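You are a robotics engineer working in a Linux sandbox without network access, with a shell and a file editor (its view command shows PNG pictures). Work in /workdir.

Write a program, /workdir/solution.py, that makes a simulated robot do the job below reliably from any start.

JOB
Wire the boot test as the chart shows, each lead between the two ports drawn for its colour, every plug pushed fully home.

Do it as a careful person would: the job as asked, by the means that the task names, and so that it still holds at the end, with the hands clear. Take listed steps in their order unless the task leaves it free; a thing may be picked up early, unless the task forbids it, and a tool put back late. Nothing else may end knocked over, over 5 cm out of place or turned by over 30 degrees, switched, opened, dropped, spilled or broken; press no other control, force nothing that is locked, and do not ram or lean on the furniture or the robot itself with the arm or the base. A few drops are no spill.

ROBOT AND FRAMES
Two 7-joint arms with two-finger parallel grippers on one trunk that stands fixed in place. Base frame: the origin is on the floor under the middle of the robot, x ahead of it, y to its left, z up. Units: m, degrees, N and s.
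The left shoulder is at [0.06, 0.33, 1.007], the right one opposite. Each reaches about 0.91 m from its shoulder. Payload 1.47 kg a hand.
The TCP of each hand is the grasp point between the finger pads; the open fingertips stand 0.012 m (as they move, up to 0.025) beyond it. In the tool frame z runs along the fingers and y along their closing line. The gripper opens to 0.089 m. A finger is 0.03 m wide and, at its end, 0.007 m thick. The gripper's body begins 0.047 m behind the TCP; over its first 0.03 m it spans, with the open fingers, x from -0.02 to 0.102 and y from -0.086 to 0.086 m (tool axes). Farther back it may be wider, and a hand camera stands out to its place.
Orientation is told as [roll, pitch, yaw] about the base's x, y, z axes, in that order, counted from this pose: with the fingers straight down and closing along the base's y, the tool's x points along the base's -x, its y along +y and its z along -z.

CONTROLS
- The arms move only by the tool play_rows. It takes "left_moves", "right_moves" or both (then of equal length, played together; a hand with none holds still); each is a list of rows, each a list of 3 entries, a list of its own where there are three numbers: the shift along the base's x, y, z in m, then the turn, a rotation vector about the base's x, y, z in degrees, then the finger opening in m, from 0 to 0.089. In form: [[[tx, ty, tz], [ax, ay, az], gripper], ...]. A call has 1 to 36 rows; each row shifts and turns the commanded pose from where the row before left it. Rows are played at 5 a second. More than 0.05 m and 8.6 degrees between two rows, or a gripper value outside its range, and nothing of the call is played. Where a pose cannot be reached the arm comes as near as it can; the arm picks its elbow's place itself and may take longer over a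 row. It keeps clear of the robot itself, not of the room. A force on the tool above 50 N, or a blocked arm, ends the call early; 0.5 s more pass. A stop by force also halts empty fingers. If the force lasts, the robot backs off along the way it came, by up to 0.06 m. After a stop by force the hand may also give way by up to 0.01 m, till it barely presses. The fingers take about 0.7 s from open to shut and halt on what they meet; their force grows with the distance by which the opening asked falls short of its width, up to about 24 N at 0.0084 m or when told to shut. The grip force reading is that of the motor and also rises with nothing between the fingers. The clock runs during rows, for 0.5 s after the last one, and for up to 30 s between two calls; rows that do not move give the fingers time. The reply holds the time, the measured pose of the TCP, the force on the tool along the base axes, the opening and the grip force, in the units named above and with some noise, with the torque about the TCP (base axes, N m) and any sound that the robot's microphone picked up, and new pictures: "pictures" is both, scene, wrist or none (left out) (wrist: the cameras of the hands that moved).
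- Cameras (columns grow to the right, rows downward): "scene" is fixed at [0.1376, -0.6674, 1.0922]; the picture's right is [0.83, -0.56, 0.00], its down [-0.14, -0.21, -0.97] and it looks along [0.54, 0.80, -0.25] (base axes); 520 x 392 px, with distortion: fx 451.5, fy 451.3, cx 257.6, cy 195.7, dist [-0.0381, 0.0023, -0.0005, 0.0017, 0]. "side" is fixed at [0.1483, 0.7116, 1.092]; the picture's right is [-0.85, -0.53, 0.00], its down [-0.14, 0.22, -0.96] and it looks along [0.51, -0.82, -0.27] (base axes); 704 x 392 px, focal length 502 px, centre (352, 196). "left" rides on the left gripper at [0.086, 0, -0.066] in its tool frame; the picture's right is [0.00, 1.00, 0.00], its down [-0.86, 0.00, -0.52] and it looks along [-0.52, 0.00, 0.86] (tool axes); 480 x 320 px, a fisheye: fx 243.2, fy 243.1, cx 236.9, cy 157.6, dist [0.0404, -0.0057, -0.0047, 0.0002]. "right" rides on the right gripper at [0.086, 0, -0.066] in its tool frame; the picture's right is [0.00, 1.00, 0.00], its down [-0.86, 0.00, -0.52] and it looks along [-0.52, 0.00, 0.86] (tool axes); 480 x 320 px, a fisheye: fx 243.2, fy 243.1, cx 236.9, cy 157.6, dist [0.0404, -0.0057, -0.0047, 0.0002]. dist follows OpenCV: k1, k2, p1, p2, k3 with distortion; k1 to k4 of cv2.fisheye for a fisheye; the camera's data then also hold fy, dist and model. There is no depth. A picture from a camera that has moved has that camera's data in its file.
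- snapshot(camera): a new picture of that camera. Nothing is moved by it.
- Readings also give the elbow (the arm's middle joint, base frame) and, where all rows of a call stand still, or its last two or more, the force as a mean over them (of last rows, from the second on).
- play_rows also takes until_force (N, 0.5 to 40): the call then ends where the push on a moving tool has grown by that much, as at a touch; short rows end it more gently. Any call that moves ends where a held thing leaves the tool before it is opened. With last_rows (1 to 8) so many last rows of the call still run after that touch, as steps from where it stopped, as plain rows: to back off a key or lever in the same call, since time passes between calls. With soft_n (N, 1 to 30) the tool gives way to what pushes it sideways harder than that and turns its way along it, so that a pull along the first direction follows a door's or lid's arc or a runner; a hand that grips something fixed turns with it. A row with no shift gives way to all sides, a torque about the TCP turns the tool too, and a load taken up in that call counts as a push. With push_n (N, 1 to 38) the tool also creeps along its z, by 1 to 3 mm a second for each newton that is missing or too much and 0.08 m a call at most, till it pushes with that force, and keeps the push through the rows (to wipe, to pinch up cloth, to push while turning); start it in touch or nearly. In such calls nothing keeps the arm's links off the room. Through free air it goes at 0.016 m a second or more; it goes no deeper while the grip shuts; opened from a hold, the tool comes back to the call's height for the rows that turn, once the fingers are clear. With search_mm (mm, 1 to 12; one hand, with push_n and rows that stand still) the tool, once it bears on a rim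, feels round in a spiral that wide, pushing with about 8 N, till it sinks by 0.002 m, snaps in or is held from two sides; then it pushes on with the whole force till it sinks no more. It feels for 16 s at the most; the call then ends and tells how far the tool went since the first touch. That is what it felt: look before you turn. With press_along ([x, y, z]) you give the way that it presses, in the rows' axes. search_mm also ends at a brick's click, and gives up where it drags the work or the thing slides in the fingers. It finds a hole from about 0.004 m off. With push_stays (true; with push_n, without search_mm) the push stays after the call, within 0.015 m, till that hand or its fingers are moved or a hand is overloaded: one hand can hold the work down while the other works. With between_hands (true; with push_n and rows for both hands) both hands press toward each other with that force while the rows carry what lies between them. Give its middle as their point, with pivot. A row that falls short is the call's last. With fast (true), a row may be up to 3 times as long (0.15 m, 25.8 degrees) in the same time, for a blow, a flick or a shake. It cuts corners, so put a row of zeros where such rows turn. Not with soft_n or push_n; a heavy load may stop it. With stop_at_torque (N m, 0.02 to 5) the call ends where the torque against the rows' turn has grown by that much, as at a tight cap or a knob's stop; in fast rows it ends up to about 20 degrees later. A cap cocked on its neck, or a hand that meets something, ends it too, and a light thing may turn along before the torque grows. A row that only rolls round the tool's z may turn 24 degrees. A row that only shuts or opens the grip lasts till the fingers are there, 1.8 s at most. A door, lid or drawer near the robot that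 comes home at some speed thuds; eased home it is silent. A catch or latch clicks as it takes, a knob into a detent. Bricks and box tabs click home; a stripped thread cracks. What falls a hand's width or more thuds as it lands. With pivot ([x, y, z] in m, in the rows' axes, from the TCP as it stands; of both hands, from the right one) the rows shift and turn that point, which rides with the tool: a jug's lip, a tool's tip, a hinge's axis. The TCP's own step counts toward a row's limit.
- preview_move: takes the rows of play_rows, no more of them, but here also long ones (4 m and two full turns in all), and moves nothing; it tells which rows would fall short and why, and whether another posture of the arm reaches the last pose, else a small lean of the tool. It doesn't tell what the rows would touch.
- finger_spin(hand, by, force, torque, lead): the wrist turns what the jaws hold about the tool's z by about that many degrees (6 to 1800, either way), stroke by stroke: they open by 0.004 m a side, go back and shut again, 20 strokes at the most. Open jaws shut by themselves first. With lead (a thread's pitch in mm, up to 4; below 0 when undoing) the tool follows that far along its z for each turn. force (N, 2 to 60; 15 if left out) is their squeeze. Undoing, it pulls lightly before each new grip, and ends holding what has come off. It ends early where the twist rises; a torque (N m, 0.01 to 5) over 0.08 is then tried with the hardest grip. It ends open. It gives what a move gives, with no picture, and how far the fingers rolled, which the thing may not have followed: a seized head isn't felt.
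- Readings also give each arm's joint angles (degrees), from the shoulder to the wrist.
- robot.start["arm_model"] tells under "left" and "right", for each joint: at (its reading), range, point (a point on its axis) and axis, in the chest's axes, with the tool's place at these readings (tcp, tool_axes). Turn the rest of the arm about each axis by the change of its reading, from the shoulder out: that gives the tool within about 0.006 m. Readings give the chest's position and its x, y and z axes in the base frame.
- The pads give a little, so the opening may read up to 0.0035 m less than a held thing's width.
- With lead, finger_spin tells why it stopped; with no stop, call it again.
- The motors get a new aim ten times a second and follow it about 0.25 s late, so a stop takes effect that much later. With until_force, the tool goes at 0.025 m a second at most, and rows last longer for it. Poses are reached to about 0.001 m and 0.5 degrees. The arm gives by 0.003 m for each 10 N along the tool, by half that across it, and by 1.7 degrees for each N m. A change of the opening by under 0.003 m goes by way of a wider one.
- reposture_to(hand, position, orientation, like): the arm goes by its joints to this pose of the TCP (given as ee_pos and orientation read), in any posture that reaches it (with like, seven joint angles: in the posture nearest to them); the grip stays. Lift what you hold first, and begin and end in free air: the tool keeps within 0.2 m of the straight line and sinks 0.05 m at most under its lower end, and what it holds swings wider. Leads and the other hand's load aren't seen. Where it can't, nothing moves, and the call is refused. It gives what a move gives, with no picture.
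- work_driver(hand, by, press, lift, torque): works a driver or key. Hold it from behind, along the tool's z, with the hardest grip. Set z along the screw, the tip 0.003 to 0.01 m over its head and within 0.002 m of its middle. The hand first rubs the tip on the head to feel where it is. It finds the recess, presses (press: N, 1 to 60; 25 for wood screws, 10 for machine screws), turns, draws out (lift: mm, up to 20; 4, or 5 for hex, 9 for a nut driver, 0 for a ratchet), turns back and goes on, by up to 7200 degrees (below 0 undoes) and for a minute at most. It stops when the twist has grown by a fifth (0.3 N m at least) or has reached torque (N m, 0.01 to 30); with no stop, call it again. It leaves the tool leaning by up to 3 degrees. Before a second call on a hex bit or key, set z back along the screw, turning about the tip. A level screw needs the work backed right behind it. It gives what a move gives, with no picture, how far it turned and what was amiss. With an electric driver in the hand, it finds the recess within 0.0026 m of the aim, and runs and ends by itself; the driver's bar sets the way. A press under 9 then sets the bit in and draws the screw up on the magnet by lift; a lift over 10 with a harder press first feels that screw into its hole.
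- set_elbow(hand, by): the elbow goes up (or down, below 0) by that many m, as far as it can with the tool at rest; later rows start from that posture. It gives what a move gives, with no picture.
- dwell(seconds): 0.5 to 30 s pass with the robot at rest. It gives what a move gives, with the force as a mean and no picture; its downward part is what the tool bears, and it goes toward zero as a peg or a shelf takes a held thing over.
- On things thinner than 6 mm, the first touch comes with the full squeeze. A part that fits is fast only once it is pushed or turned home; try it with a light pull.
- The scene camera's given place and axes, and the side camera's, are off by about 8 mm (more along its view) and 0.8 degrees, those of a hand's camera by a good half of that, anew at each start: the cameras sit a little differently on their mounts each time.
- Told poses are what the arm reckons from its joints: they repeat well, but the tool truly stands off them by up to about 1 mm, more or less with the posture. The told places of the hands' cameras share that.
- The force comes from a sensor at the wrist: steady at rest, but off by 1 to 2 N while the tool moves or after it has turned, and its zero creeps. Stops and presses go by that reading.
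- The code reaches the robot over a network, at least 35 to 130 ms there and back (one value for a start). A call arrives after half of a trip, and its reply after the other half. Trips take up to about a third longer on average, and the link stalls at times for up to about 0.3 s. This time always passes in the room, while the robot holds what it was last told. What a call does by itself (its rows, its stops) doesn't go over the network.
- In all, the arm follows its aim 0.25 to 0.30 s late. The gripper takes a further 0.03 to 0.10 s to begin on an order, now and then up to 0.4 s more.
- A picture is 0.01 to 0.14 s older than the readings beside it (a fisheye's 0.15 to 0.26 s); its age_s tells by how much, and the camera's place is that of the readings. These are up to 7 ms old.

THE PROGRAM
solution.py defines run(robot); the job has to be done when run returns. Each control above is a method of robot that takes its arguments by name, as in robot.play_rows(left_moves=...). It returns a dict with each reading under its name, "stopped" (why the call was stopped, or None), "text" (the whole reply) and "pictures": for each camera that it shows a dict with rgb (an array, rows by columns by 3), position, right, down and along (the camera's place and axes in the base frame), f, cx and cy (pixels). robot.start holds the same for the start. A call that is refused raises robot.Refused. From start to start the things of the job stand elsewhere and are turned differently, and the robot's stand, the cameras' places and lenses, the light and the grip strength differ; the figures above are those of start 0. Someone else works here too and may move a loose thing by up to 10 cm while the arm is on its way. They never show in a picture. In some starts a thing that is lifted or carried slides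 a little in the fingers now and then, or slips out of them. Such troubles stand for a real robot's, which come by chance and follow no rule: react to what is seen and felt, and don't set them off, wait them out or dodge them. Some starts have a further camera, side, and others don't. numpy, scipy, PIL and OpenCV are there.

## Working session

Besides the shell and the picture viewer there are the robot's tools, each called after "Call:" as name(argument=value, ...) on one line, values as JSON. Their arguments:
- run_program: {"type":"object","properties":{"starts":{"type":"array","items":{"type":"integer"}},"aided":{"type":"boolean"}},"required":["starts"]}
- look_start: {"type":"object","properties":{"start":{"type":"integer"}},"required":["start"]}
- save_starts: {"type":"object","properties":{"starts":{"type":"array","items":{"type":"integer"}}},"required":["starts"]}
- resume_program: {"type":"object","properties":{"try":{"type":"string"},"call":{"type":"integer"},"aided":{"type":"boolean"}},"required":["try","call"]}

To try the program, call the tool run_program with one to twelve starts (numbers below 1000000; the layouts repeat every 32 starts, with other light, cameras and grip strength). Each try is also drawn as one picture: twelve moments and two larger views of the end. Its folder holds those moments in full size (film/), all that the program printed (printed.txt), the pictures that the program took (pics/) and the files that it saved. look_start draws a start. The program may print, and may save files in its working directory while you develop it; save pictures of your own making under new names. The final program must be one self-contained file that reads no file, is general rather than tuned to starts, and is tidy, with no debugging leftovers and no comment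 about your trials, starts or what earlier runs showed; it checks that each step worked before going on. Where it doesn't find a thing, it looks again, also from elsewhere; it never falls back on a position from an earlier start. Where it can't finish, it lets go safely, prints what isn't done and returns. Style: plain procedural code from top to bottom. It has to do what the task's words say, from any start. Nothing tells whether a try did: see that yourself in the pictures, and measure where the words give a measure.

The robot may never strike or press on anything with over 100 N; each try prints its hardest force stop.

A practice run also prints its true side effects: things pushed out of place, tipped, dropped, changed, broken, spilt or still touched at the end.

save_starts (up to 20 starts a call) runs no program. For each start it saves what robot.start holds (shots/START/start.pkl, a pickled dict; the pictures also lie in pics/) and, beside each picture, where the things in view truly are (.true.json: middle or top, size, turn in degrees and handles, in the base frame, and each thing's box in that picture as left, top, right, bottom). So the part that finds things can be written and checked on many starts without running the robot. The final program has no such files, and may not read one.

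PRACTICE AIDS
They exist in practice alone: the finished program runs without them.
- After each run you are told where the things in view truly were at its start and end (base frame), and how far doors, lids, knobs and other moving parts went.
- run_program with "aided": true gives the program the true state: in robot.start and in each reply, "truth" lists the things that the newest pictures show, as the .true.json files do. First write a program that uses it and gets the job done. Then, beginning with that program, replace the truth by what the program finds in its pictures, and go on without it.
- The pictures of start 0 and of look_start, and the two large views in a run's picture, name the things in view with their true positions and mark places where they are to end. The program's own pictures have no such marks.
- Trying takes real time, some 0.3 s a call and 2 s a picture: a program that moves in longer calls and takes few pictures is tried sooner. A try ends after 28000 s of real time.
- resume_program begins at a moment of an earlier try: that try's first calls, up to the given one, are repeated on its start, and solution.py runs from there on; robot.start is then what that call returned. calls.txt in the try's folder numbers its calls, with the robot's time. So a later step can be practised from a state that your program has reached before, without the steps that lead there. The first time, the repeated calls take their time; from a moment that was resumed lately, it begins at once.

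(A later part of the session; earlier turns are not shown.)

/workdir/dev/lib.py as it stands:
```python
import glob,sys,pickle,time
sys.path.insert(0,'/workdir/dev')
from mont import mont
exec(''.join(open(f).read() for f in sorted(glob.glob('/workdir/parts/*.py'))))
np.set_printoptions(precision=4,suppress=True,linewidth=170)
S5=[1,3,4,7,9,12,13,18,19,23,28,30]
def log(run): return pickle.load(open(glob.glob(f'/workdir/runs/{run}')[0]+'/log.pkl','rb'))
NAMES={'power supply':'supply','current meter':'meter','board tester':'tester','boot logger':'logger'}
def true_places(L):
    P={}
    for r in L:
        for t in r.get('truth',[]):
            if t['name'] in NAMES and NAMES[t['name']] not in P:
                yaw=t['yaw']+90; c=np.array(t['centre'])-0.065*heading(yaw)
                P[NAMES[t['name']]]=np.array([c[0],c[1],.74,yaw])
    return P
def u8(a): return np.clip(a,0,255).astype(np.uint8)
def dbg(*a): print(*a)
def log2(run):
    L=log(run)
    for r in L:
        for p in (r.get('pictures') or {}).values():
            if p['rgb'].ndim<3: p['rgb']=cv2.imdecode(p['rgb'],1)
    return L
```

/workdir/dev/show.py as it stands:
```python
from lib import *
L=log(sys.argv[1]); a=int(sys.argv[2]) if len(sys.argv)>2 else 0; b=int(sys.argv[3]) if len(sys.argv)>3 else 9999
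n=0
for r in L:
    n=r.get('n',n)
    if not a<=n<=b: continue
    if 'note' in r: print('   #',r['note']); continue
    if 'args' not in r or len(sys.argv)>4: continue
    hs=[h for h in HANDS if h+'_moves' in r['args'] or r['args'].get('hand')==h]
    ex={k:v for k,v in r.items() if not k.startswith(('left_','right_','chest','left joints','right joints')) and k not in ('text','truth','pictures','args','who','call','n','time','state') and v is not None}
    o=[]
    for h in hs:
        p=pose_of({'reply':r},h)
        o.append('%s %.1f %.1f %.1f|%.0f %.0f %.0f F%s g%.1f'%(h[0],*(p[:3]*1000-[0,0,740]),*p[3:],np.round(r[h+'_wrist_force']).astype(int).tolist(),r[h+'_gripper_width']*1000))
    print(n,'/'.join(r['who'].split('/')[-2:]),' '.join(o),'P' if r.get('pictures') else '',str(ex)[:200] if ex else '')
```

```bash
cd /workdir; cat parts/a_head.py parts/b_geometry.py parts/e_motion.py parts/j_check.py parts/k_main.py
```

```text
"""Wires the boot test: four leads between eight ports, as the chart draws them.

Only the hand cameras are used. They are first calibrated against the front
panels and the fingers. Then each lead is found, taken by its plugs and pushed
home, and a last look checks all eight ports.
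"""
import functools
import itertools

import cv2
import numpy as np
from scipy import ndimage
from scipy.optimize import least_squares
from scipy.spatial import cKDTree
from scipy.spatial.transform import Rotation

MM = 0.001
UP = np.array([0.0, 0.0, 1.0])
HANDS = ("left", "right")
SIDE = {"left": 1, "right": -1}

# The chart: for each colour its left and its right port.
WIRING = {
    "red": ("supply +", "meter IN"),
    "yellow": ("meter OUT", "tester +"),
    "white": ("tester DATA", "logger DATA"),
    "black": ("supply -", "tester -"),
}

# Each port: its instrument, and how far right of the panel's middle it is (mm).
PORTS = {
    "supply -": ("supply", -28), "supply +": ("supply", 28),
    "meter IN": ("meter", -28), "meter OUT": ("meter", 28),
    "tester +": ("tester", -54), "tester -": ("tester", 0),
    "tester DATA": ("tester", 54), "logger DATA": ("logger", 0),
}
# About how far right of the meter each instrument stands (mm); each is looked for round that place.
ROW = {"supply": -135, "meter": 0, "tester": 155, "logger": 295}
PORT_HEIGHT = 42
CASE_DEPTH = 130
# The room kept round the label feeder at the row's end, in mm from the meter: right, up, in.
LABEL_FEEDER = ((405, 490), (0, 90), (-14, 130))

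# The front panels, in mm to the right of the middle and above the bench.
# size: half width and height. boxes, marks: middle and half sizes. discs: port rings.
DARK, PALE, RED = (20, 28, 35), (185, 190, 210), (200, 40, 60)
PANELS = {
    "supply": dict(
        size=(61, 110), colour=(95, 105, 125), discs=[(-28, DARK), (28, RED)], slots=[],
        boxes=[(0, 88.5, 52.3, 16.3, DARK), (-28, 61.6, 5.3, 1.5, PALE), (28, 62.7, 6.3, 1.5, PALE),
               (28, 62.7, 1.5, 6.3, PALE), (0, 12, 52, 4.5, (130, 138, 158))],
        marks=[(-28, 42, 13, 13), (28, 42, 13, 13), (-28, 61.6, 9, 6), (28, 62.7, 9, 8),
               (-52.3, 88.5, 5, 18.5), (52.3, 88.5, 5, 18.5)]),
    "meter": dict(
        size=(58, 96), colour=(180, 92, 45), discs=[(-28, PALE), (28, PALE)], slots=[],
        boxes=[(0, 81.5, 49, 9.3, DARK), (-28, 62, 9.5, 7, (100, 60, 50)),
               (28, 62, 19, 6.5, (115, 68, 50)), (0, 12, 49, 4, (125, 72, 50))],
        marks=[(-28, 42, 13, 12), (28, 42, 13, 12), (-49, 81.5, 5, 11.5), (49, 81.5, 5, 11.5)]),
    "tester": dict(
        size=(81, 75), colour=(35, 45, 65), discs=[(-54, RED), (0, DARK)], slots=[54],
        boxes=[(0, 61.6, 5.3, 1.5, PALE), (-54, 62.7, 6.3, 1.5, PALE), (-54, 62.7, 1.5, 6.3, PALE),
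               (54, 61.5, 19, 5, (100, 108, 128)), (0, 12, 64, 6, (100, 108, 128))],
        marks=[(-54, 42, 13, 12), (0, 42, 6, 6), (54, 42, 13, 12), (-54, 62.7, 9, 8), (0, 61.6, 9, 6)]),
    "logger": dict(
        size=(45, 96), colour=(175, 175, 175), discs=[], slots=[0],
        boxes=[(0, 81.5, 36, 9.3, DARK), (0, 61.5, 19, 5, (105, 108, 112)), (0, 12, 36, 3.5, (115, 118, 128))],
        marks=[(0, 42, 13, 9), (-36, 81.5, 5, 11.5), (36, 81.5, 5, 11.5)]),
}

WIDE_OPEN = 0.089
FINGER_HALF_WIDTH = 0.015
FINGER_THICKNESS = 0.007
# Edges of a finger that its camera sees: both ends and the outward side, in mm from the middle of the pad's tip.
FINGER_EDGES = [((-15, 0.35, -24), (-15, 0.35, -4), (0, -1, 0)), ((-11, 0.6, 0), (11, 0.6, 0), (0, -1, 0)),
                ((15, 3.5, -0.9), (15, 5.5, -0.9), (0, 0, 1)), ((15, 7.6, -9), (15, 7.6, -3), (0, 1, 0))]

# The hand as boxes in mm: toward its camera, outward, above the fingertips. A finger's count from its pad.
FINGER_BOXES = [((-15, 15), (0, 7), (0, 40)), ((-10, 10), (7, 14), (12, 40)), ((-15, 15), (3, 19), (37, 53)),
                ((-8, 8), (19, 30), (45, 60)), ((-8, 8), (30, 40), (54, 70)), ((-8, 8), (40, 51), (63, 79))]
BODY_BOXES = [((-22, 22), (0, 52), (72, 102)), ((-37, 37), (0, 52), (102, 170)),
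              ((-53, -37), (0, 17), (105, 140)), ((60, 112), (0, 22), (72, 115))]

# Plugs: the body's length, width and thickness, the length of the metal end, the least opening that a good
# grip reads, how far the hand may be rolled as it takes one up, and the gap that still counts as home.
BANANA = dict(length=0.030, width=0.014, thickness=0.012, pin=0.016, gripped=0.0113, roll=30, gap=0.0025)
DATA = dict(length=0.030, width=0.017, thickness=0.009, pin=0.009, gripped=0.016, roll=11, gap=0.004)
CABLE = dict(width=0.006, thickness=0.004, gripped=0.0015)
PLUGS = {"red": BANANA, "yellow": BANANA, "white": DATA, "black": BANANA}
SPANS = {"red": 0.313, "yellow": 0.313, "white": 0.313, "black": 0.478}
SHADES = {"red": (200, 60, 60), "yellow": (205, 170, 55), "white": (195, 195, 200), "black": (45, 45, 48)}
BENCH_COLOUR = (75, 138, 230)

# The arm: fingertips beyond the TCP, wrist above them and beside their axis, shoulder to wrist at a safe stretch.
TIP_REACH, WRIST_HEIGHT, WRIST_OFFSET, ARM_LENGTH = 0.025, 0.272, 0.076, 0.635
WORKING_POSTURE = [0, 15, 0, 110, 0, 55, -145]
MOUNT_SPREAD = np.array([0.003, 0.003, 0.006, 0.006, 0.006, 0.006])

FIRST_LOOK = np.array([0.42, 0.0, 0.965])
# Where both hands look from: back from the panels, aside from the row's middle, height, pitch, yaw.
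OVERVIEWS = [(0.205, 0.17, 0.225, -10, 0), (0.18, 0.125, 0.17, -20, 0), (0.19, 0.22, 0.19, -15, 0)]
CLOSE_LOOKS = [(0.11, 0.15, 0.11, -10, 45), (0.10, 0.15, 0.10, -30, 0), (0.18, 0.20, 0.06, 15, 0)]
SURVEYS = [[(0.125, 0.105, 0.11, 8, 0), (0.125, 0.25, 0.11, 8, 20)],
           [(0.16, 0.13, 0.14, 10, 10), (0.15, 0.30, 0.15, 5, 60)]]
PORT_LOOK = (0.045, 0.16, 0.14, 12, 90)
REST = (0.10, 0.20, 0.17, 12, 20)

TRACE_STEP = 0.004
LOOP_LENGTH = 160
LOOP_HEIGHT = 0.026
HANDS_APART = 0.17
CRUISE = 0.125
GRIP_BACK = 0.007
# Where a plug feels for its port, in mm beside and below the aim: it may sit high or low in the fingers.
FEELS = [(0, 0), (0, 3.5), (0, -3.5), (0, 7), (3, 1.5), (-3, 1.5), (0, -7), (0, 10.5)]
ROUNDS = 30


# ---------------------------------------------------------------- geometry

def tool_axes(roll, pitch, yaw):
    """The pitch comes first, so that a roll turns the hand about the axis of a plug that it holds."""
    return Rotation.from_euler("yxz", [pitch, roll, yaw], degrees=True).as_matrix() @ np.diag([-1.0, 1.0, -1.0])


def read_angles(reply, hand):
    pitch, roll, yaw = Rotation.from_euler("xyz", reply[hand + "_orientation"], True).as_euler("yxz", True)
    return roll, pitch, yaw


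def heading(yaw):
    return np.array([np.cos(np.radians(yaw)), np.sin(np.radians(yaw)), 0.0])


def yaw_of(line):
    return np.degrees(np.arctan2(line[..., 1], line[..., 0]))


def wrap(angle):
    return (angle + 180.0) % 360.0 - 180.0


def fingertip_reach(opening):
    """How far the fingertips stand beyond the TCP; they swing on links 55 mm long."""
    return np.sqrt(0.055 ** 2 - (opening / 2 - 0.009) ** 2) - 0.030


def make_view(reply, hand, mount):
    """A hand camera's picture. mount is the camera's shift and turn off its told place."""
    view = dict(reply["pictures"][hand])
    view.update(hand=hand, mount=mount, rgb=np.asarray(view["rgb"], np.float32),
                tcp=np.array(reply[hand + "_ee_pos"]), tool=tool_axes(*read_angles(reply, hand)),
                opening=reply[hand + "_gripper_width"])
    return view


def camera_pose(view):
    axes = np.array([view["right"], view["down"], view["along"]]).T
    mount = view["mount"]
    return view["position"] + axes @ mount[:3], axes @ Rotation.from_rotvec(mount[3:]).as_matrix()


def fisheye_stretch(view, angle):
    return 1 + sum(k * angle ** (2 * i + 2) for i, k in enumerate(view["dist"]))


def project(view, points):
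    place, axes = camera_pose(view)
    local = (np.asarray(points) - place) @ axes
    radius = np.hypot(local[..., 0], local[..., 1]) + 1e-12
    angle = np.minimum(np.arctan2(radius, local[..., 2]), 1.5)
    scale = angle * fisheye_stretch(view, angle) / radius
    return np.stack([view["cx"] + view["f"] * scale * local[..., 0],
                     view["cy"] + view["fy"] * scale * local[..., 1]], -1)


def grid(origin, down, right, shape):
    rows, columns = np.indices(shape)
    return origin + rows[..., None] * np.asarray(down) + columns[..., None] * np.asarray(right)


def sample(image, pixels, how=cv2.INTER_CUBIC):
    pixels = pixels.astype(np.float32)
    return cv2.remap(image, pixels[..., 0], pixels[..., 1], how)


def box_corners(xs, ys, zs):
    return np.array(list(itertools.product(xs, ys, zs)), float)


def from_tool(view, points):
    return view["tcp"] + np.asarray(points) @ view["tool"].T


def paint_hull(mask, pixels, value):
    cv2.fillConvexPoly(mask, cv2.convexHull(np.round(pixels * 16).astype(np.int32)), value, shift=4)


def clear_sight(view):
    """1 where the picture shows the room, 0 on the camera's own gripper and the lens's rim."""
    rows, columns = np.indices(view["rgb"].shape[:2])
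    mask = (np.hypot(columns - view["cx"], rows - view["cy"]) < 1.06 * view["f"]).astype(np.uint8)
    half, tip = view["opening"] / 2, fingertip_reach(view["opening"])
    parts = [box_corners((0.0, 0.022), (y, y + 0.018), (-0.06, -0.047)) for y in (0.0, 0.018, 0.036)]
    parts += [box_corners((-0.016, 0.016), (half, half + 0.007), (tip - 0.04, tip)),
              box_corners((-0.010, 0.010), (half, half + 0.014), (tip - 0.04, tip - 0.011)),
              box_corners((-0.015, 0.015), (half + 0.003, half + 0.019), (tip - 0.075, tip - 0.037)),
              box_corners((-0.008, 0.008), (half + 0.015, half + 0.05), (tip - 0.075, tip - 0.05))]
    for part, side in itertools.product(parts, (1, -1)):
        paint_hull(mask, project(view, from_tool(view, part * [1, side, 1])), 0)
    return cv2.erode(mask, np.ones((5, 5), np.uint8), borderValue=0).astype(np.float32)


def peak(scores):
    """The highest score and its (row, column), to a fraction of a cell."""
    cell = np.array(np.unravel_index(np.argmax(scores), scores.shape))
    best, place = scores[tuple(cell)], cell.astype(float)
    for axis, step in enumerate(np.eye(scores.ndim, dtype=int)):
        if 0 < cell[axis] < scores.shape[axis] - 1:
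            before, after = scores[tuple(cell - step)], scores[tuple(cell + step)]
            place[axis] += 0.5 * (after - before) / max(2 * best - before - after, 1e-9)
    return best, place


# ---------------------------------------------------------------- moving
# A pose is [x, y, z, roll, pitch, yaw] of the point between the shut fingertips.

def hand_yaw(hand, yaw):
    """A yaw, counted the way round that this wrist can turn."""
    return wrap(yaw - SIDE[hand] * 120) + SIDE[hand] * 120


def tcp_of(pose):
    return pose[:3] - TIP_REACH * tool_axes(*pose[3:])[:, 2]


def pose_of(job, hand):
    roll, pitch, yaw = read_angles(job["reply"], hand)
    tip = job["reply"][hand + "_ee_pos"] + TIP_REACH * tool_axes(roll, pitch, yaw)[:, 2]
    return np.append(tip, [roll, pitch, hand_yaw(hand, yaw)])


def shifted(pose, shift):
    return pose + np.append(shift, np.zeros(3))


def backed(pose, distance):
    return shifted(pose, -distance * tool_axes(*pose[3:])[:, 2])


def in_reach(job, hand, pose):
    fingers = tool_axes(*pose[3:])[:, 2]
    line = pose[:3] - WRIST_HEIGHT * fingers - job["shoulders"][hand]
    stretch = np.hypot(line @ fingers, np.linalg.norm(np.cross(line, fingers)) - WRIST_OFFSET)
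    return stretch < ARM_LENGTH and -20 < SIDE[hand] * (pose[5] - yaw_of(line)) < 235


def rows_along(poses, opening):
    rows = []
    for first, last in zip(poses, poses[1:]):
        spin = Rotation.from_matrix(tool_axes(*last[3:]) @ tool_axes(*first[3:]).T).as_rotvec(degrees=True)
        rows.append([(tcp_of(last) - tcp_of(first)).tolist(), spin.tolist(), opening])
    return rows


def play(job, goals, step=0.03, rests=2, **options):
    """Takes the hands straight toward their goals in one call."""
    gaps = np.array([goal - pose_of(job, hand) for hand, goal in goals.items()])
    count = max(np.linalg.norm(gaps[:, :3], axis=1).max() / step, np.abs(gaps[:, 3:]).sum(1).max() / 8)
    for hand, goal in goals.items():
        poses = list(np.linspace(pose_of(job, hand), goal, int(count) + 2))[:37 - rests]
        options[hand + "_moves"] = rows_along(poses + poses[-1:] * rests, job["opening"][hand])
    job["reply"] = reply = job["robot"].play_rows(**options)
    job["heard"].update(sound for sound in ("snap", "pop") if sound in (reply.get("heard") or ""))
    for hand, hold in list(job["held"].items()):
        if reply[hand + "_gripper_width"] < hold["shape"]["gripped"] - 0.002:
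            del job["held"][hand]
            job["opening"][hand] = 0.026
    return reply


def move(job, goals, **options):
    """A move through free air; tells whether the hands got there with all that they held."""
    held = len(job["held"])
    for _ in range(3):
        reply = play(job, goals, **options)
        force = max(np.linalg.norm(reply[hand + "_wrist_force"]) for hand in goals)
        if len(job["held"]) < held or force > 12 or "force" in (reply["stopped"] or ""):
            break
        gaps = np.abs([goal - pose_of(job, hand) for hand, goal in goals.items()])
        if gaps[:, :3].max() < 0.004 and gaps[:, 3:].max() < 2:
            return True
    dbg("SHORT")
    return False


def at_height(job, pose, height):
    return np.concatenate([pose[:2], [job["places"]["meter"][2] + height], pose[3:]])


def raise_hands(job, hands, height):
    goals = {hand: at_height(job, pose_of(job, hand), height) for hand in hands}
    goals = {hand: goal for hand, goal in goals.items() if goal[2] > pose_of(job, hand)[2] + 0.005}
    return not goals or move(job, goals, step=0.015)


def cruise(job, goals):
    """Takes empty hands to above their goals, higher than the instruments."""
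    raise_hands(job, goals, CRUISE - 0.015)
    return move(job, {hand: np.maximum(goal, at_height(job, goal, CRUISE)) for hand, goal in goals.items()})


def grip(job, hand, opening):
    job["opening"][hand] = opening
    return play(job, {hand: pose_of(job, hand)})[hand + "_gripper_width"]


def reposture(job, hand, pose):
    """Takes a hand to a pose in free air with its arm in the usual working posture."""
    try:
        job["reply"] = job["robot"].reposture_to(hand=hand, position=tcp_of(pose).tolist(),
                                                 orientation=pose[3:].tolist(), like=WORKING_POSTURE)
    except job["robot"].Refused:
        move(job, {hand: pose})


def look(job, goals):
    move(job, goals, rests=3, pictures="wrist")
    return [make_view(job["reply"], hand, job["mounts"][hand]) for hand in goals]


def both_hands(middle, back, apart, height, pitch, yaw):
    """Mirrored poses for the two hands about a point."""
    return {hand: np.append(middle + [-back, side * apart, height], [0, pitch, side * yaw])
            for hand, side in SIDE.items()}


# ---------------------------------------------------------------- checking the ports

def sticking_out(job, plan, colour, port):
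    """How far a plug of this colour stands off its home in a port, or None if there is none."""
    outs = np.arange(16, 64)
    points = np.array([[port_point(job, port, out, aside) for aside in range(-13, 14)] for out in outs])
    widths = read_plan(plan, plan["cover"][colour], points).sum(1)
    _, (rear,) = peak(-ndimage.gaussian_filter1d(widths, 1.5, order=1, mode="nearest"))
    dbg("rear", port, round(outs[0] + rear, 1), widths[::4].round())
    if rear < 8 or widths[int(rear) - 8:int(rear) - 2].min() < 6:
        return None
    return (outs[0] + rear) * MM - PLUGS[colour]["length"]


def look_at_ports(job):
    """For each port with a plug of the right colour: how far that stands off its home."""
    middle = row_middle(job["places"])
    middle[1] = (port_point(job, "supply -")[1] + port_point(job, "logger DATA")[1]) / 2
    views = [view for aside in (0.045, -0.045) for view in look(job, both_hands(middle + [0, aside, 0], *PORT_LOOK))]
    plan = map_bench(job, views, middle - [0.22, 0.35, 0], (240, 700), level=PORT_HEIGHT * MM)
    gaps = {port: sticking_out(job, plan, colour, port)
            for colour in WIRING for port in WIRING[colour] if port in job["entered"]}
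    return {port: gap for port, gap in gaps.items() if gap is not None}


def press_again(job, colour, port, gap):
    """Grips a plug that stands in its port, and pushes it home."""
    shape = PLUGS[colour]
    hold = dict(shape=shape, port=port, flip=0, pitch=0, offset=np.array([-GRIP_BACK, 0, -shape["thickness"] / 2]))
    hand = min(HANDS, key=lambda hand: np.linalg.norm(job["shoulders"][hand] - port_point(job, port)))
    home = home_pose(job, hand, hold)
    dbg("PRESS", port, gap)
    if home is None:
        return
    goal = {hand: shifted(home, -gap * heading(home[5]))}
    make_way(job, hand, home)
    job["opening"][hand] = shape["width"] + 0.016
    if cruise(job, goal) and not play(job, goal, step=0.005, until_force=8)["stopped"]:
        if grip(job, hand, 0.0) > shape["gripped"]:
            job["held"][hand] = hold
            push_home(job, hand, home)
    release(job, hand)


def check_ports(job):
    """Finds anew which ports hold their plugs and presses home any that stand out; gives the ports seen done."""
    gaps, done = look_at_ports(job), set()
    job["wired"] = set(gaps)
    job["heard"].clear()
    for colour, ports in WIRING.items():
        for port in ports:
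            if gaps.get(port, 0) > PLUGS[colour]["gap"]:
                press_again(job, colour, port, gaps[port])
            elif port in gaps:
                done.add(port)
    return done


# ---------------------------------------------------------------- the job

def rest(job):
    """Takes the open hands clear of the work, and unwinds an arm whose shoulder has turned far."""
    poses = both_hands(row_middle(job["places"]), *REST)
    raise_hands(job, HANDS, CRUISE - 0.015)
    job["opening"] = dict.fromkeys(HANDS, WIDE_OPEN)
    move(job, poses)
    for hand, pose in poses.items():
        if np.abs(job["reply"][hand + "_joint angles"])[[0, 2]].max() > 70:
            reposture(job, hand, pose)


def wire_up(job):
    """Works till all plugs are seen home or the rounds are used up; gives the ports that are done."""
    for _ in range(ROUNDS):
        rest(job)
        if job["wired"] == set(PORTS) or job["wired"] != job["entered"] or "pop" in job["heard"] or job["stuck"]:
            if check_ports(job) == set(PORTS):
                return set(PORTS)
            rest(job)
        plan, leads = survey(job)
        colour, earlier = choose_step(job, plan, leads)
        job["stuck"] = 0 if colour else job["stuck"] + 1
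        if colour:
            handle(job, plan, colour, leads[colour], earlier)
        elif job["stuck"] < 3:
            job["tried"].clear()
        else:
            break
    rest(job)
    return check_ports(job)


def let_go(job):
    """Lowers what the hands still hold till it rests, and opens them."""
    for hand in list(job["held"]):
        play(job, {hand: at_height(job, pose_of(job, hand), 0.002)}, step=0.004, until_force=8)
        release(job, hand)


def run(robot):
    start = robot.start
    shoulders = {hand: np.add(start["chest position"], start["arm_model"][hand]["point"][0]) for hand in HANDS}
    job = dict(robot=robot, reply=start, shoulders=shoulders, mounts={hand: np.zeros(6) for hand in HANDS},
               opening=dict.fromkeys(HANDS, WIDE_OPEN), held={}, heard=set(), entered=set(), wired=set(),
               tried=[], doubts=[], shifts=dict.fromkeys(WIRING, 0), stuck=0)
    dbg("JOB", job)
    for hand, pose in both_hands(FIRST_LOOK, 0, 0.2, 0.03, -10, 0).items():
        reposture(job, hand, pose)
    if not find_instruments(job):
        print("Not done: the instruments were not found, so no lead is wired.")
        return
    try:
        done = wire_up(job)
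    except robot.Refused as refusal:
        print("Stopped, since a move was refused:", refusal)
        done = job["wired"]
        let_go(job)
    rest(job)
    missing = [port for port in PORTS if port not in done]
    print("Not done: no plug is home in " + ", ".join(missing) + "." if missing else "All eight plugs are home.")
```

```bash
cd /workdir; cat parts/g_grasps.py parts/h_order.py
```

```text
# ---------------------------------------------------------------- choosing grips

def port_point(job, port, out=0.0, aside=0.0):
    """A point at a port's height, so many mm out from it and to its right."""
    name, right = PORTS[port]
    return panel_point(job["places"][name], right + aside, PORT_HEIGHT, -out)


def port_yaw(job, port):
    return job["places"][PORTS[port][0]][3]


def open_ports(job, colour):
    return [port for port in WIRING[colour] if port not in job["wired"]]


def hull_mask(plan, corners):
    mask = np.zeros(plan["bench"].shape, np.uint8)
    paint_hull(mask, to_cells(plan, corners)[:, ::-1], 1)
    return mask > 0


def loop_mask(job, plan, colour):
    """The part of the bench that a lead hangs over once it is wired."""
    left, right = (port_point(job, port, LOOP_LENGTH) for port in WIRING[colour])
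    sides = [port_point(job, port, out, side * aside)
             for port in WIRING[colour] for out, aside in ((0, 8), (135, 14)) for side in (1, -1)]
    return hull_mask(plan, sides + [0.75 * left + 0.25 * right, 0.25 * left + 0.75 * right])


def map_bench(job, views, corner, shape, level=0.005):
    """A plan with the loose leads' cells, and the heights of the instruments and the wired leads."""
    places = job["places"]
    cases = {name: case_corners(name, place, 2.5) for name, place in places.items()}
    plan, raised = (make_plan(views, cases.values(), np.append(corner[:2], places["meter"][2] + height), shape)
                    for height in (level, LOOP_HEIGHT))
    plan["leads"] = {colour: lead_mask(plan if open_ports(job, colour) else raised, colour) for colour in WIRING}
    plan["cases"] = np.zeros(shape)
    plan["cases"][max(int(to_cells(plan, places["meter"])[0]) - 2, 0):] = 0.078
    cases["feeder"] = np.array([panel_point(places["meter"], *corner) for corner in box_corners(*LABEL_FEEDER)])
    for name, corners in cases.items():
        plan["cases"][hull_mask(plan, corners)] = np.ptp(corners[:, 2])
    plan["loops"] = np.zeros(shape, bool)
    for port in job["wired"]:
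        plug = hull_mask(plan, [port_point(job, port, out, aside) for out in (0, 50) for aside in (-9, 9)])
        plan["cases"] = np.maximum(plan["cases"], (PORT_HEIGHT + 8) * MM * plug)
        plan["loops"] |= plug
    for colour in WIRING:
        if not open_ports(job, colour):
            near = distance_to(loop_mask(job, plan, colour)) < 0.06
            seen = plan["origin"][:2] + MM * np.argwhere(pieces_of(plan["leads"][colour] & near, 200))
            loop = hull_mask(plan, [*seen, *(port_point(job, port)[:2] for port in WIRING[colour])])
            plan["cases"] = np.maximum(plan["cases"], LOOP_HEIGHT * loop)
            plan["loops"] |= loop
    return plan


def leads_round(plan, colour, own, fringe):
    """How high the leads stand on the plan. Left out are the own lead in one area, and all leads in its fringe."""
    layers = []
    for other, mask in plan["leads"].items():
        rest = ~(own if other == colour else fringe)
        thick = cv2.morphologyEx(mask.astype(np.uint8), cv2.MORPH_OPEN, disc(11))
        layers += [CABLE["thickness"] * (mask & rest), BANANA["thickness"] * thick * rest]
    return np.max(layers, 0)


@functools.lru_cache
def hand_points(opening):
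    """Points that fill the hand, in tool axes from between its fingertips."""
    points = []
    for boxes, outward, spacing in ((FINGER_BOXES, opening / 2, 3.5), (BODY_BOXES, 0, 14)):
        for box in boxes:
            spots = box_corners(*(np.linspace(low, high, int((high - low) / spacing) + 2) for low, high in box))
            points += [(spots * MM + [0, outward, 0]) * [1, side, -1] for side in (1, -1)]
    return np.concatenate(points)


def hand_at(pose, opening):
    return pose[:3] + hand_points(opening) @ tool_axes(*pose[3:]).T


def clashes(job, plan, heights, pose, opening):
    """How many of the hand's points lie in things of these heights."""
    points = hand_at(pose, opening)
    below = ndimage.map_coordinates(heights, to_cells(plan, points).T, order=0)
    return np.count_nonzero(points[:, 2] - job["places"]["meter"][2] < below - 0.2 * MM)


def holding_pose(hand, hold, at, yaw, roll=0.0):
    """The hand's pose that puts the middle of a held plug at a point, pointing along yaw."""
    angles = [roll, hold["pitch"], hand_yaw(hand, yaw + hold["flip"])]
    return np.append(at - tool_axes(*angles) @ hold["offset"], angles)


def home_pose(job, hand, hold):
    """The hand's pose with its plug home in the port, or None if this grip can't take it there."""
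    shape, port = hold["shape"], hold["port"]
    if shape is CABLE or hold["flip"]:
        return None
    middle = port_point(job, port, shape["length"] / 2 / MM)
    for roll in (0, 10, 20, 30, 37) if shape is BANANA else (0,):
        pose = holding_pose(hand, hold, middle, port_yaw(job, port), -SIDE[hand] * roll)
        if in_reach(job, hand, shifted(pose, [0.005, 0, 0])):
            return pose
    return None


def make_grasp(job, hand, plug, flip, roll, pitch, lift, back, slack):
    """A grip so far behind the plug's middle, with the lowest corner of the fingers lift above the bench."""
    shape, axes = plug["shape"], tool_axes(roll, pitch, 0)
    opening = shape["width"] + slack
    height = (shape["thickness"] + shape["width"] * np.radians(abs(plug["slant"]))) / 2
    depth = (height - lift + (hand_points(opening) @ axes[2]).min()) / -axes[2, 2]
    offset = axes.T @ (back * heading(-flip)) - [0, 0, depth]
    grasp = dict(plug, flip=flip, pitch=pitch, lift=lift, opening=opening, offset=offset)
    grasp["at"] = np.append(plug["at"][:2], job["places"]["meter"][2] + height)
    grasp["pose"] = holding_pose(hand, grasp, grasp["at"], plug["yaw"], roll)
    grasp["cost"] = (abs(roll - plug["slant"]) + abs(pitch) / 2 + abs(flip) / 6 + (6 * lift + back - 1.5 * slack) / MM
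                     + 50 * (home_pose(job, hand, grasp) is None))
    return grasp


def best_grasp(job, plan, hand, grasps, leads, may_brush):
    """The cheapest grip that has room, or None. It keeps off the loose leads, unless it may brush them."""
    fitting = []
    for grasp in grasps:
        pose, openings = grasp["pose"], (grasp["opening"], grasp["shape"]["width"])
        if in_reach(job, hand, pose) and not clashes(job, plan, plan["cases"], pose, grasp["opening"]):
            brushes = sum(clashes(job, plan, leads, pose, opening) for opening in openings)
            if brushes <= 60 * may_brush:
                fitting.append(dict(grasp, cost=grasp["cost"] + 20 * bool(brushes) + 3 * brushes))
    return min(fitting, key=lambda grasp: grasp["cost"], default=None)


def grasp_on_plug(job, plan, hand, plug, may_brush):
    """The best way for a hand to grip a plug, or None."""
    ways = [(0, pitch, lift, slack) for pitch, lift in ((0, 0), (-8, 0), (-15, 0), (0, CABLE["thickness"]))
            for slack in (0.012, 0.006)]
    ways += [(side * roll, 0, 0, 0.007) for roll in (6, 11, 16, 21, 26, 30) for side in (1, -1)
             if roll <= plug["shape"]["roll"]]
    grasps = [make_grasp(job, hand, plug, flip, plug["slant"] + roll, pitch, lift, back, slack)
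              for flip, (roll, pitch, lift, slack), back in itertools.product((0, 180), ways, (GRIP_BACK, 0.013))]
    own, fringe = (hull_mask(plan, plug_area(plug, (rear, 32), (-half, half)).reshape(-1, 3))
                   for rear, half in ((-40, 13), (-22, 10)))
    return best_grasp(job, plan, hand, grasps, leads_round(plan, plug["colour"], own, fringe), may_brush)


def grasp_on_cable(job, plan, hand, plug, may_brush):
    """The best way for a hand to grip the cable a little behind a plug, or None."""
    line, grasps = trace_cable(plan, plug, 0.14), []
    for before, point, after in zip(line[6:], line[9:], line[12:]):
        chord = plug["at"] - point
        end, bend = dict(plug, shape=CABLE, yaw=yaw_of(chord)), wrap(yaw_of(before - after) - yaw_of(chord))
        grasps.append(make_grasp(job, hand, end, bend, 0, 0, 0, np.linalg.norm(chord), 0.012))
    spine = cv2.polylines(np.zeros(plan["bench"].shape, np.uint8), [np.int32(to_cells(plan, line)[:, ::-1])], False, 1)
    leads = leads_round(plan, plug["colour"], distance_to(spine) < 0.01, distance_to(spine) < 0.004)
    return best_grasp(job, plan, hand, grasps, leads, may_brush)


def hands_fit(plugs):
    """Whether the two hands have room beside each other over a pair of plugs."""
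    left, right = (hand_at(np.append(plug["at"], [0, 0, plug["yaw"]]), 0.026) for plug in plugs)
    return left[:, 1].min() - right[:, 1].max() > 0.02


def plan_grasps(job, plan, plugs):
    """How the hands take a lead: by both plugs, else by the cable behind a plug that is hemmed in, else by one plug."""
    untried = [plug for plug in plugs if sum(np.linalg.norm(plug["at"] - spot) < 0.015 for spot in job["tried"]) < 3]
    ends = [{hand: grasp_on_plug(job, plan, hand, plug, job["stuck"] > 0) for hand in HANDS} for plug in untried]
    pair = {hand: end[hand] for hand, end in zip(HANDS, ends) if end[hand] and not end[hand]["flip"]}
    if len(pair) == 2 and hands_fit(plugs):
        return pair
    cables = [{hand: grasp_on_cable(job, plan, hand, plug, job["stuck"] > 0) for hand in HANDS}
              for plug, end in zip(untried, ends) if not any(end.values())]
    for choices in (cables, ends):
        found = [(hand, grasp) for end in choices for hand, grasp in end.items() if grasp]
        if found:
            return dict([min(found, key=lambda item: item[1]["cost"] + abs(item[1]["flip"]))])
    return {}


# ---------------------------------------------------------------- choosing what to do next

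def loose_plugs(job, plan, colour):
    """A lead's plugs that lie on the bench, from left to right, each with the port that it is meant for."""
    ports = open_ports(job, colour)
    plugs = sorted(find_plugs(plan, colour)[:len(ports)], key=lambda plug: -plug["at"][1])
    if len(plugs) == 1 and plugs[0]["yaw"] < 0:
        ports.reverse()
    return [dict(plug, port=port) for plug, port in zip(plugs, ports)]


def survey(job):
    """Looks over the bench; gives its plan and, for each lead not yet wired, its loose plugs and their grips."""
    for stands in SURVEYS:
        views = [view for stand in stands for view in look(job, both_hands(row_middle(job["places"]), *stand))]
        moved = misplaced(job, views) if stands is SURVEYS[0] else []
        if moved and not calibrate(job, moved):
            return None, {}
        plan = map_bench(job, views, row_middle(job["places"]) - [0.29, 0.50, 0], (340, 900))
        leads = {colour: dict(plugs=loose_plugs(job, plan, colour)) for colour in WIRING if open_ports(job, colour)}
        if sum(len(lead["plugs"]) for lead in leads.values()) == len(PORTS) - len(job["wired"]):
            break
        dbg("UNSEEN")
    for colour, lead in leads.items():
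        lead.update(line=middle_line(plan, lead["plugs"]), grasps=plan_grasps(job, plan, lead["plugs"]))
        dbg("lead", colour, [(np.round((p["at"] - job["places"]["meter"][:3])[:2] * 1000).tolist(), round(p["yaw"]), round(float(p["score"]), 2)) for p in lead["plugs"]], {h[0]: (g["pose"][3:5].tolist(), g["flip"], g["lift"], round(g["cost"])) for h, g in lead["grasps"].items()})
    return plan, leads


def hinders(job, plan, leads, other, colour):
    """Whether another loose lead lies on this one, crowds a plug of it, or would be hemmed in by its loop."""
    loop, gap = distance_to(loop_mask(job, plan, colour)), distance_to(plan["leads"][other])
    gripped = [grasp["port"] for grasp in leads[colour]["grasps"].values() if grasp["shape"] is not CABLE]
    return (lies_on(plan, leads, other, colour)
            or any(read_plan(plan, loop, plug_area(plug, (-22, 10), (-22, 22))).min() < 0.002
                   for plug in leads[other]["plugs"])
            or any(read_plan(plan, gap, plug_area(plug, (-15, 0), (0,))).min() < 0.02
                   for plug in leads[colour]["plugs"] if plug["port"] not in gripped))


def choose_step(job, plan, leads):
    """The lead to take next and, if it is only to be laid aside, the leads that are to be wired before it."""
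    pairs = list(itertools.permutations(leads, 2))
    hindering = {pair for pair in pairs if hinders(job, plan, leads, *pair)}
    crossing = [pair for pair in pairs if lies_on(plan, leads, *pair)]
    dbg("hinder", " ".join(a[0] + b[0] for a, b in sorted(hindering)), "cross", " ".join(a[0] + b[0] for a, b in crossing))
    within_grasp = [colour for colour in leads if leads[colour]["grasps"]]
    for colour in within_grasp:
        if len(open_ports(job, colour)) == 1:
            return colour, None
    if not within_grasp:
        return None, None
    free = [colour for colour in within_grasp if all(lower != colour for _, lower in crossing)] or within_grasp

    def trouble(order):
        moves = sum(any((colour, earlier) in hindering for earlier in order[:index])
                    for index, colour in enumerate(order))
        return len(open_ports(job, order[0])), moves

    for order in sorted(itertools.permutations(leads), key=trouble):
        in_the_way = [colour for colour in order if (colour, order[0]) in hindering]
        for colour in in_the_way + [upper for upper, lower in crossing if lower in in_the_way]:
            if colour in free and job["shifts"][colour] < 3:
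                return colour, order[:order.index(colour)]
        if order[0] in free and (job["stuck"] or not in_the_way):
            return order[0], None
    return None, None


def lack(distances, needed):
    return np.clip(1 - distances / needed, 0, 1)


def berth_costs(job, plan, colour, earlier):
    """For each cell: how bad a place it is for a plug of this lead, and for its cable."""
    none = np.zeros_like(plan["bench"])
    others = np.any([none] + [mask for other, mask in plan["leads"].items()
                              if other != colour and open_ports(job, other)], 0)
    favoured = np.any([none] + [plan["leads"][other] for other in earlier], 0)
    loops = np.any([plan["loops"]] + [loop_mask(job, plan, other) for other in earlier], 0)
    beyond = ~plan["bench"]
    beyond[:, :int(to_cells(plan, panel_point(job["places"]["meter"], LABEL_FEEDER[0][1], 0))[1])] = True
    for_plug = (20 * lack(distance_to(beyond), 0.025) + 3 * lack(distance_to(beyond), 0.05)
                + 6 * lack(distance_to(plan["cases"] > LOOP_HEIGHT), 0.075)
                + 3 * lack(distance_to(loops), 0.035) + 3 * lack(distance_to(others), 0.03))
    for_cable = 4 * lack(distance_to(favoured), 0.03) + 1.5 * lack(distance_to(others), 0.02)
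    return for_plug, for_cable


def worst_along(plan, layer, firsts, lasts):
    return read_plan(plan, layer, np.linspace(firsts, lasts, 40)).max(0)


def bench_spots(plan):
    spots = grid(plan["origin"], [MM, 0, 0], [0, MM, 0], plan["bench"].shape)
    return spots[::6, ::8][plan["bench"][::6, ::8]]


def first_in_reach(job, plan, costs, places):
    """Of candidate places (for each hand: points and yaws), the poses for the cheapest that the hands can reach."""
    heights = cv2.dilate(plan["cases"], disc(11))
    for index in np.argsort(costs):
        goals = {}
        for hand, (points, yaws) in places.items():
            hold = job["held"][hand]
            height = job["places"]["meter"][2] + hold["shape"]["thickness"] / 2 + MM
            goals[hand] = holding_pose(hand, hold, np.append(points[index, :2], height), yaws[index])
        if all(in_reach(job, hand, goal) and not clashes(job, plan, heights, goal, 0.03)
               for hand, goal in goals.items()):
            break
    dbg("berth", float(costs[index]), {h: np.round(g, 3).tolist() for h, g in goals.items()})
    return goals


def berth_for_pair(job, plan, colour, earlier):
    """Where both hands lay a lead down straight."""
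    for_plug, for_cable = berth_costs(job, plan, colour, earlier)
    spots, angles = bench_spots(plan), np.arange(66, 115, 4)
    lefts, yaws = np.tile(spots, (len(angles), 1)), np.repeat(angles, len(spots))
    rights = np.concatenate([spots - SPANS[colour] * heading(angle) for angle in angles])
    costs = worst_along(plan, for_cable + 0.5 * plan["loops"], lefts, rights)
    for hand, points in zip(HANDS, (lefts, rights)):
        costs += read_plan(plan, for_plug, points) + 0.4 * np.linalg.norm(points - pose_of(job, hand)[:3], axis=1)
    return first_in_reach(job, plan, costs, dict(left=(lefts, yaws), right=(rights, yaws - 180)))


def berth_for_pull(job, plan, hand, earlier, tail):
    """Where one hand draws a lead to, its other plug trailing behind from the point tail."""
    hold = job["held"][hand]
    for_plug, for_cable = berth_costs(job, plan, hold["colour"], earlier)
    span, spots = np.linalg.norm(hold["at"] - tail), bench_spots(plan)
    fingers, least = pose_of(job, hand)[:3], span - 0.01 if hold["shape"] is CABLE else span + 0.03
    lengths = np.linalg.norm(spots - tail, axis=1) + 1e-6
    tails = spots + (tail - spots) * np.minimum((span + 0.01) / lengths, 1)[:, None]
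    costs = (read_plan(plan, for_plug, spots) + 1.5 * read_plan(plan, for_plug, tails)
             + worst_along(plan, for_cable, spots, tails) + 0.3 * worst_along(plan, for_cable, tail, tails)
             + 10 * worst_along(plan, lack(distance_to(plan["loops"]), 0.02), fingers, fingers + spots - hold["at"])
             + 100 * np.maximum(least - lengths, 0) + 1.5 * np.linalg.norm(spots - hold["at"], axis=1))
    return first_in_reach(job, plan, costs, {hand: (spots, yaw_of(spots - tail))})


def berth_for_plug(job, plan, hand, wish, yaw):
    """Where one hand lays its plug down, near a point and a yaw."""
    for_plug, _ = berth_costs(job, plan, job["held"][hand]["colour"], ())
    spots = bench_spots(plan)
    turns = np.repeat([0, -15, 15, -35, 35], len(spots))
    spots = np.tile(spots, (5, 1))
    costs = read_plan(plan, for_plug, spots) + 25 * np.linalg.norm((spots - wish)[:, :2], axis=1) + abs(turns) / 20
    return first_in_reach(job, plan, costs, {hand: (spots, yaw + turns)})
```

```bash
cd /workdir; ls runs | tail -5; python dev/show.py 021_start108 0 60 notes 2>/dev/null | cut -c1-220 | head -70; cat dev/u1.py
```

```text
018_start95
018_start96
019_start108
020_start108
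021_start108
   # inhand right meter IN [20.0, 0.0, 0.0] [-2.8, -2.1, 4.9] -91.0 92 0.0123
   # port meter IN 0.6658 [-0.9395, -0.1396]
   # push 12.0 0.3 set()
   # push 11.7 7.9 set()
   # push 11.3 10.7 set()
   # push 10.7 13.5 set()
   # NOSNAP 0.9965
   # push 10.4 1.2 set()
   # push 10.4 8.5 set()
   # push 10.1 11.2 set()
   # NOSNAP 0.1992
   # push 10.0 0.6 set()
   # push 9.8 8.4 set()
   # push 9.0 10.6 set()
   # push 8.3 10.7 set()
   # push 7.5 15.0 set()
   # push 6.2 16.1 set()
   # push 4.9 17.2 set()
   # push 0.9 16.0 set()
   # push -1.7 14.8 set()
   # push -4.5 14.7 set()
   # push -8.0 17.3 set()
   # push -12.7 26.8 set()
   # NOSNAP 2.7991
   # push -5.9 -0.1 set()
   # push -8.8 3.6 set()
   # push -9.8 11.7 set()
   # push -10.8 15.0 set()
   # push -11.8 18.7 set()
   # push -12.6 30.8 set()
   # NOSNAP -0.0001
   # push -5.8 0.4 set()
   # push -8.7 0.2 set()
   # push -11.4 1.6 set()
   # push -12.3 11.6 set()
   # push -13.2 20.6 set()
   # NOSNAP 0.2
   # push -5.8 0.2 set()
   # push -8.4 -0.0 set()
   # push -11.9 2.7 set()
   # push -12.7 11.7 set()
   # push -13.2 22.2 set()
   # NOSNAP 0.0003
   # push -6.9 0.0 set()
   # push -9.6 0.4 set()
   # push -12.1 0.4 set()
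   # push -13.8 8.1 set()
   # push -13.9 16.3 set()
# u1.py RUNGLOB: push stats
from lib import *
import os,re,collections
S=collections.defaultdict(list)
for d in sorted(glob.glob('/workdir/runs/'+sys.argv[1])):
    if 'start108' in d and '018' in d or '017_start86' in d: continue
    cur=None
    for r in log(os.path.basename(d)):
        t=r.get('note','')
        if t.startswith('inhand'):
            e=eval(re.findall(r'\[[^]]*\]',t)[1]); cur=dict(run=d[-11:],e=e,tilt=float(t.split()[-2]),p=[],snap=False); S['DATA' if 'DATA' in t else 'BAN'].append(cur)
        elif t.startswith('PRESS'): cur=None
        elif t.startswith('push') and cur: cur['p'].append([float(x) for x in t.split()[1:3]]); cur['snap']='snap' in t
for k,v in S.items():
    v=[c for c in v if c['p']]; ok=[c for c in v if c['snap']]
    q=lambda a:np.percentile(a,[0,2,50,98,100]).round(1)
    print(k,len(v),len(ok),'touch',q([c['p'][0][0] for c in ok]),'peak before snap',q([max([p[1] for p in c['p'][:-1]] or [0]) for c in ok]),'n',q([len(c['p']) for c in ok]))
    print('  e',[q([c['e'][i] for c in ok]) for i in range(3)],q([c['tilt'] for c in ok]))
    for c in v:
        if not c['snap'] or c['p'][0][0]>8 or len(c['p'])>6: print('  ',c['run'],c['e'],c['tilt'],c['snap'],c['p'][:8])
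```

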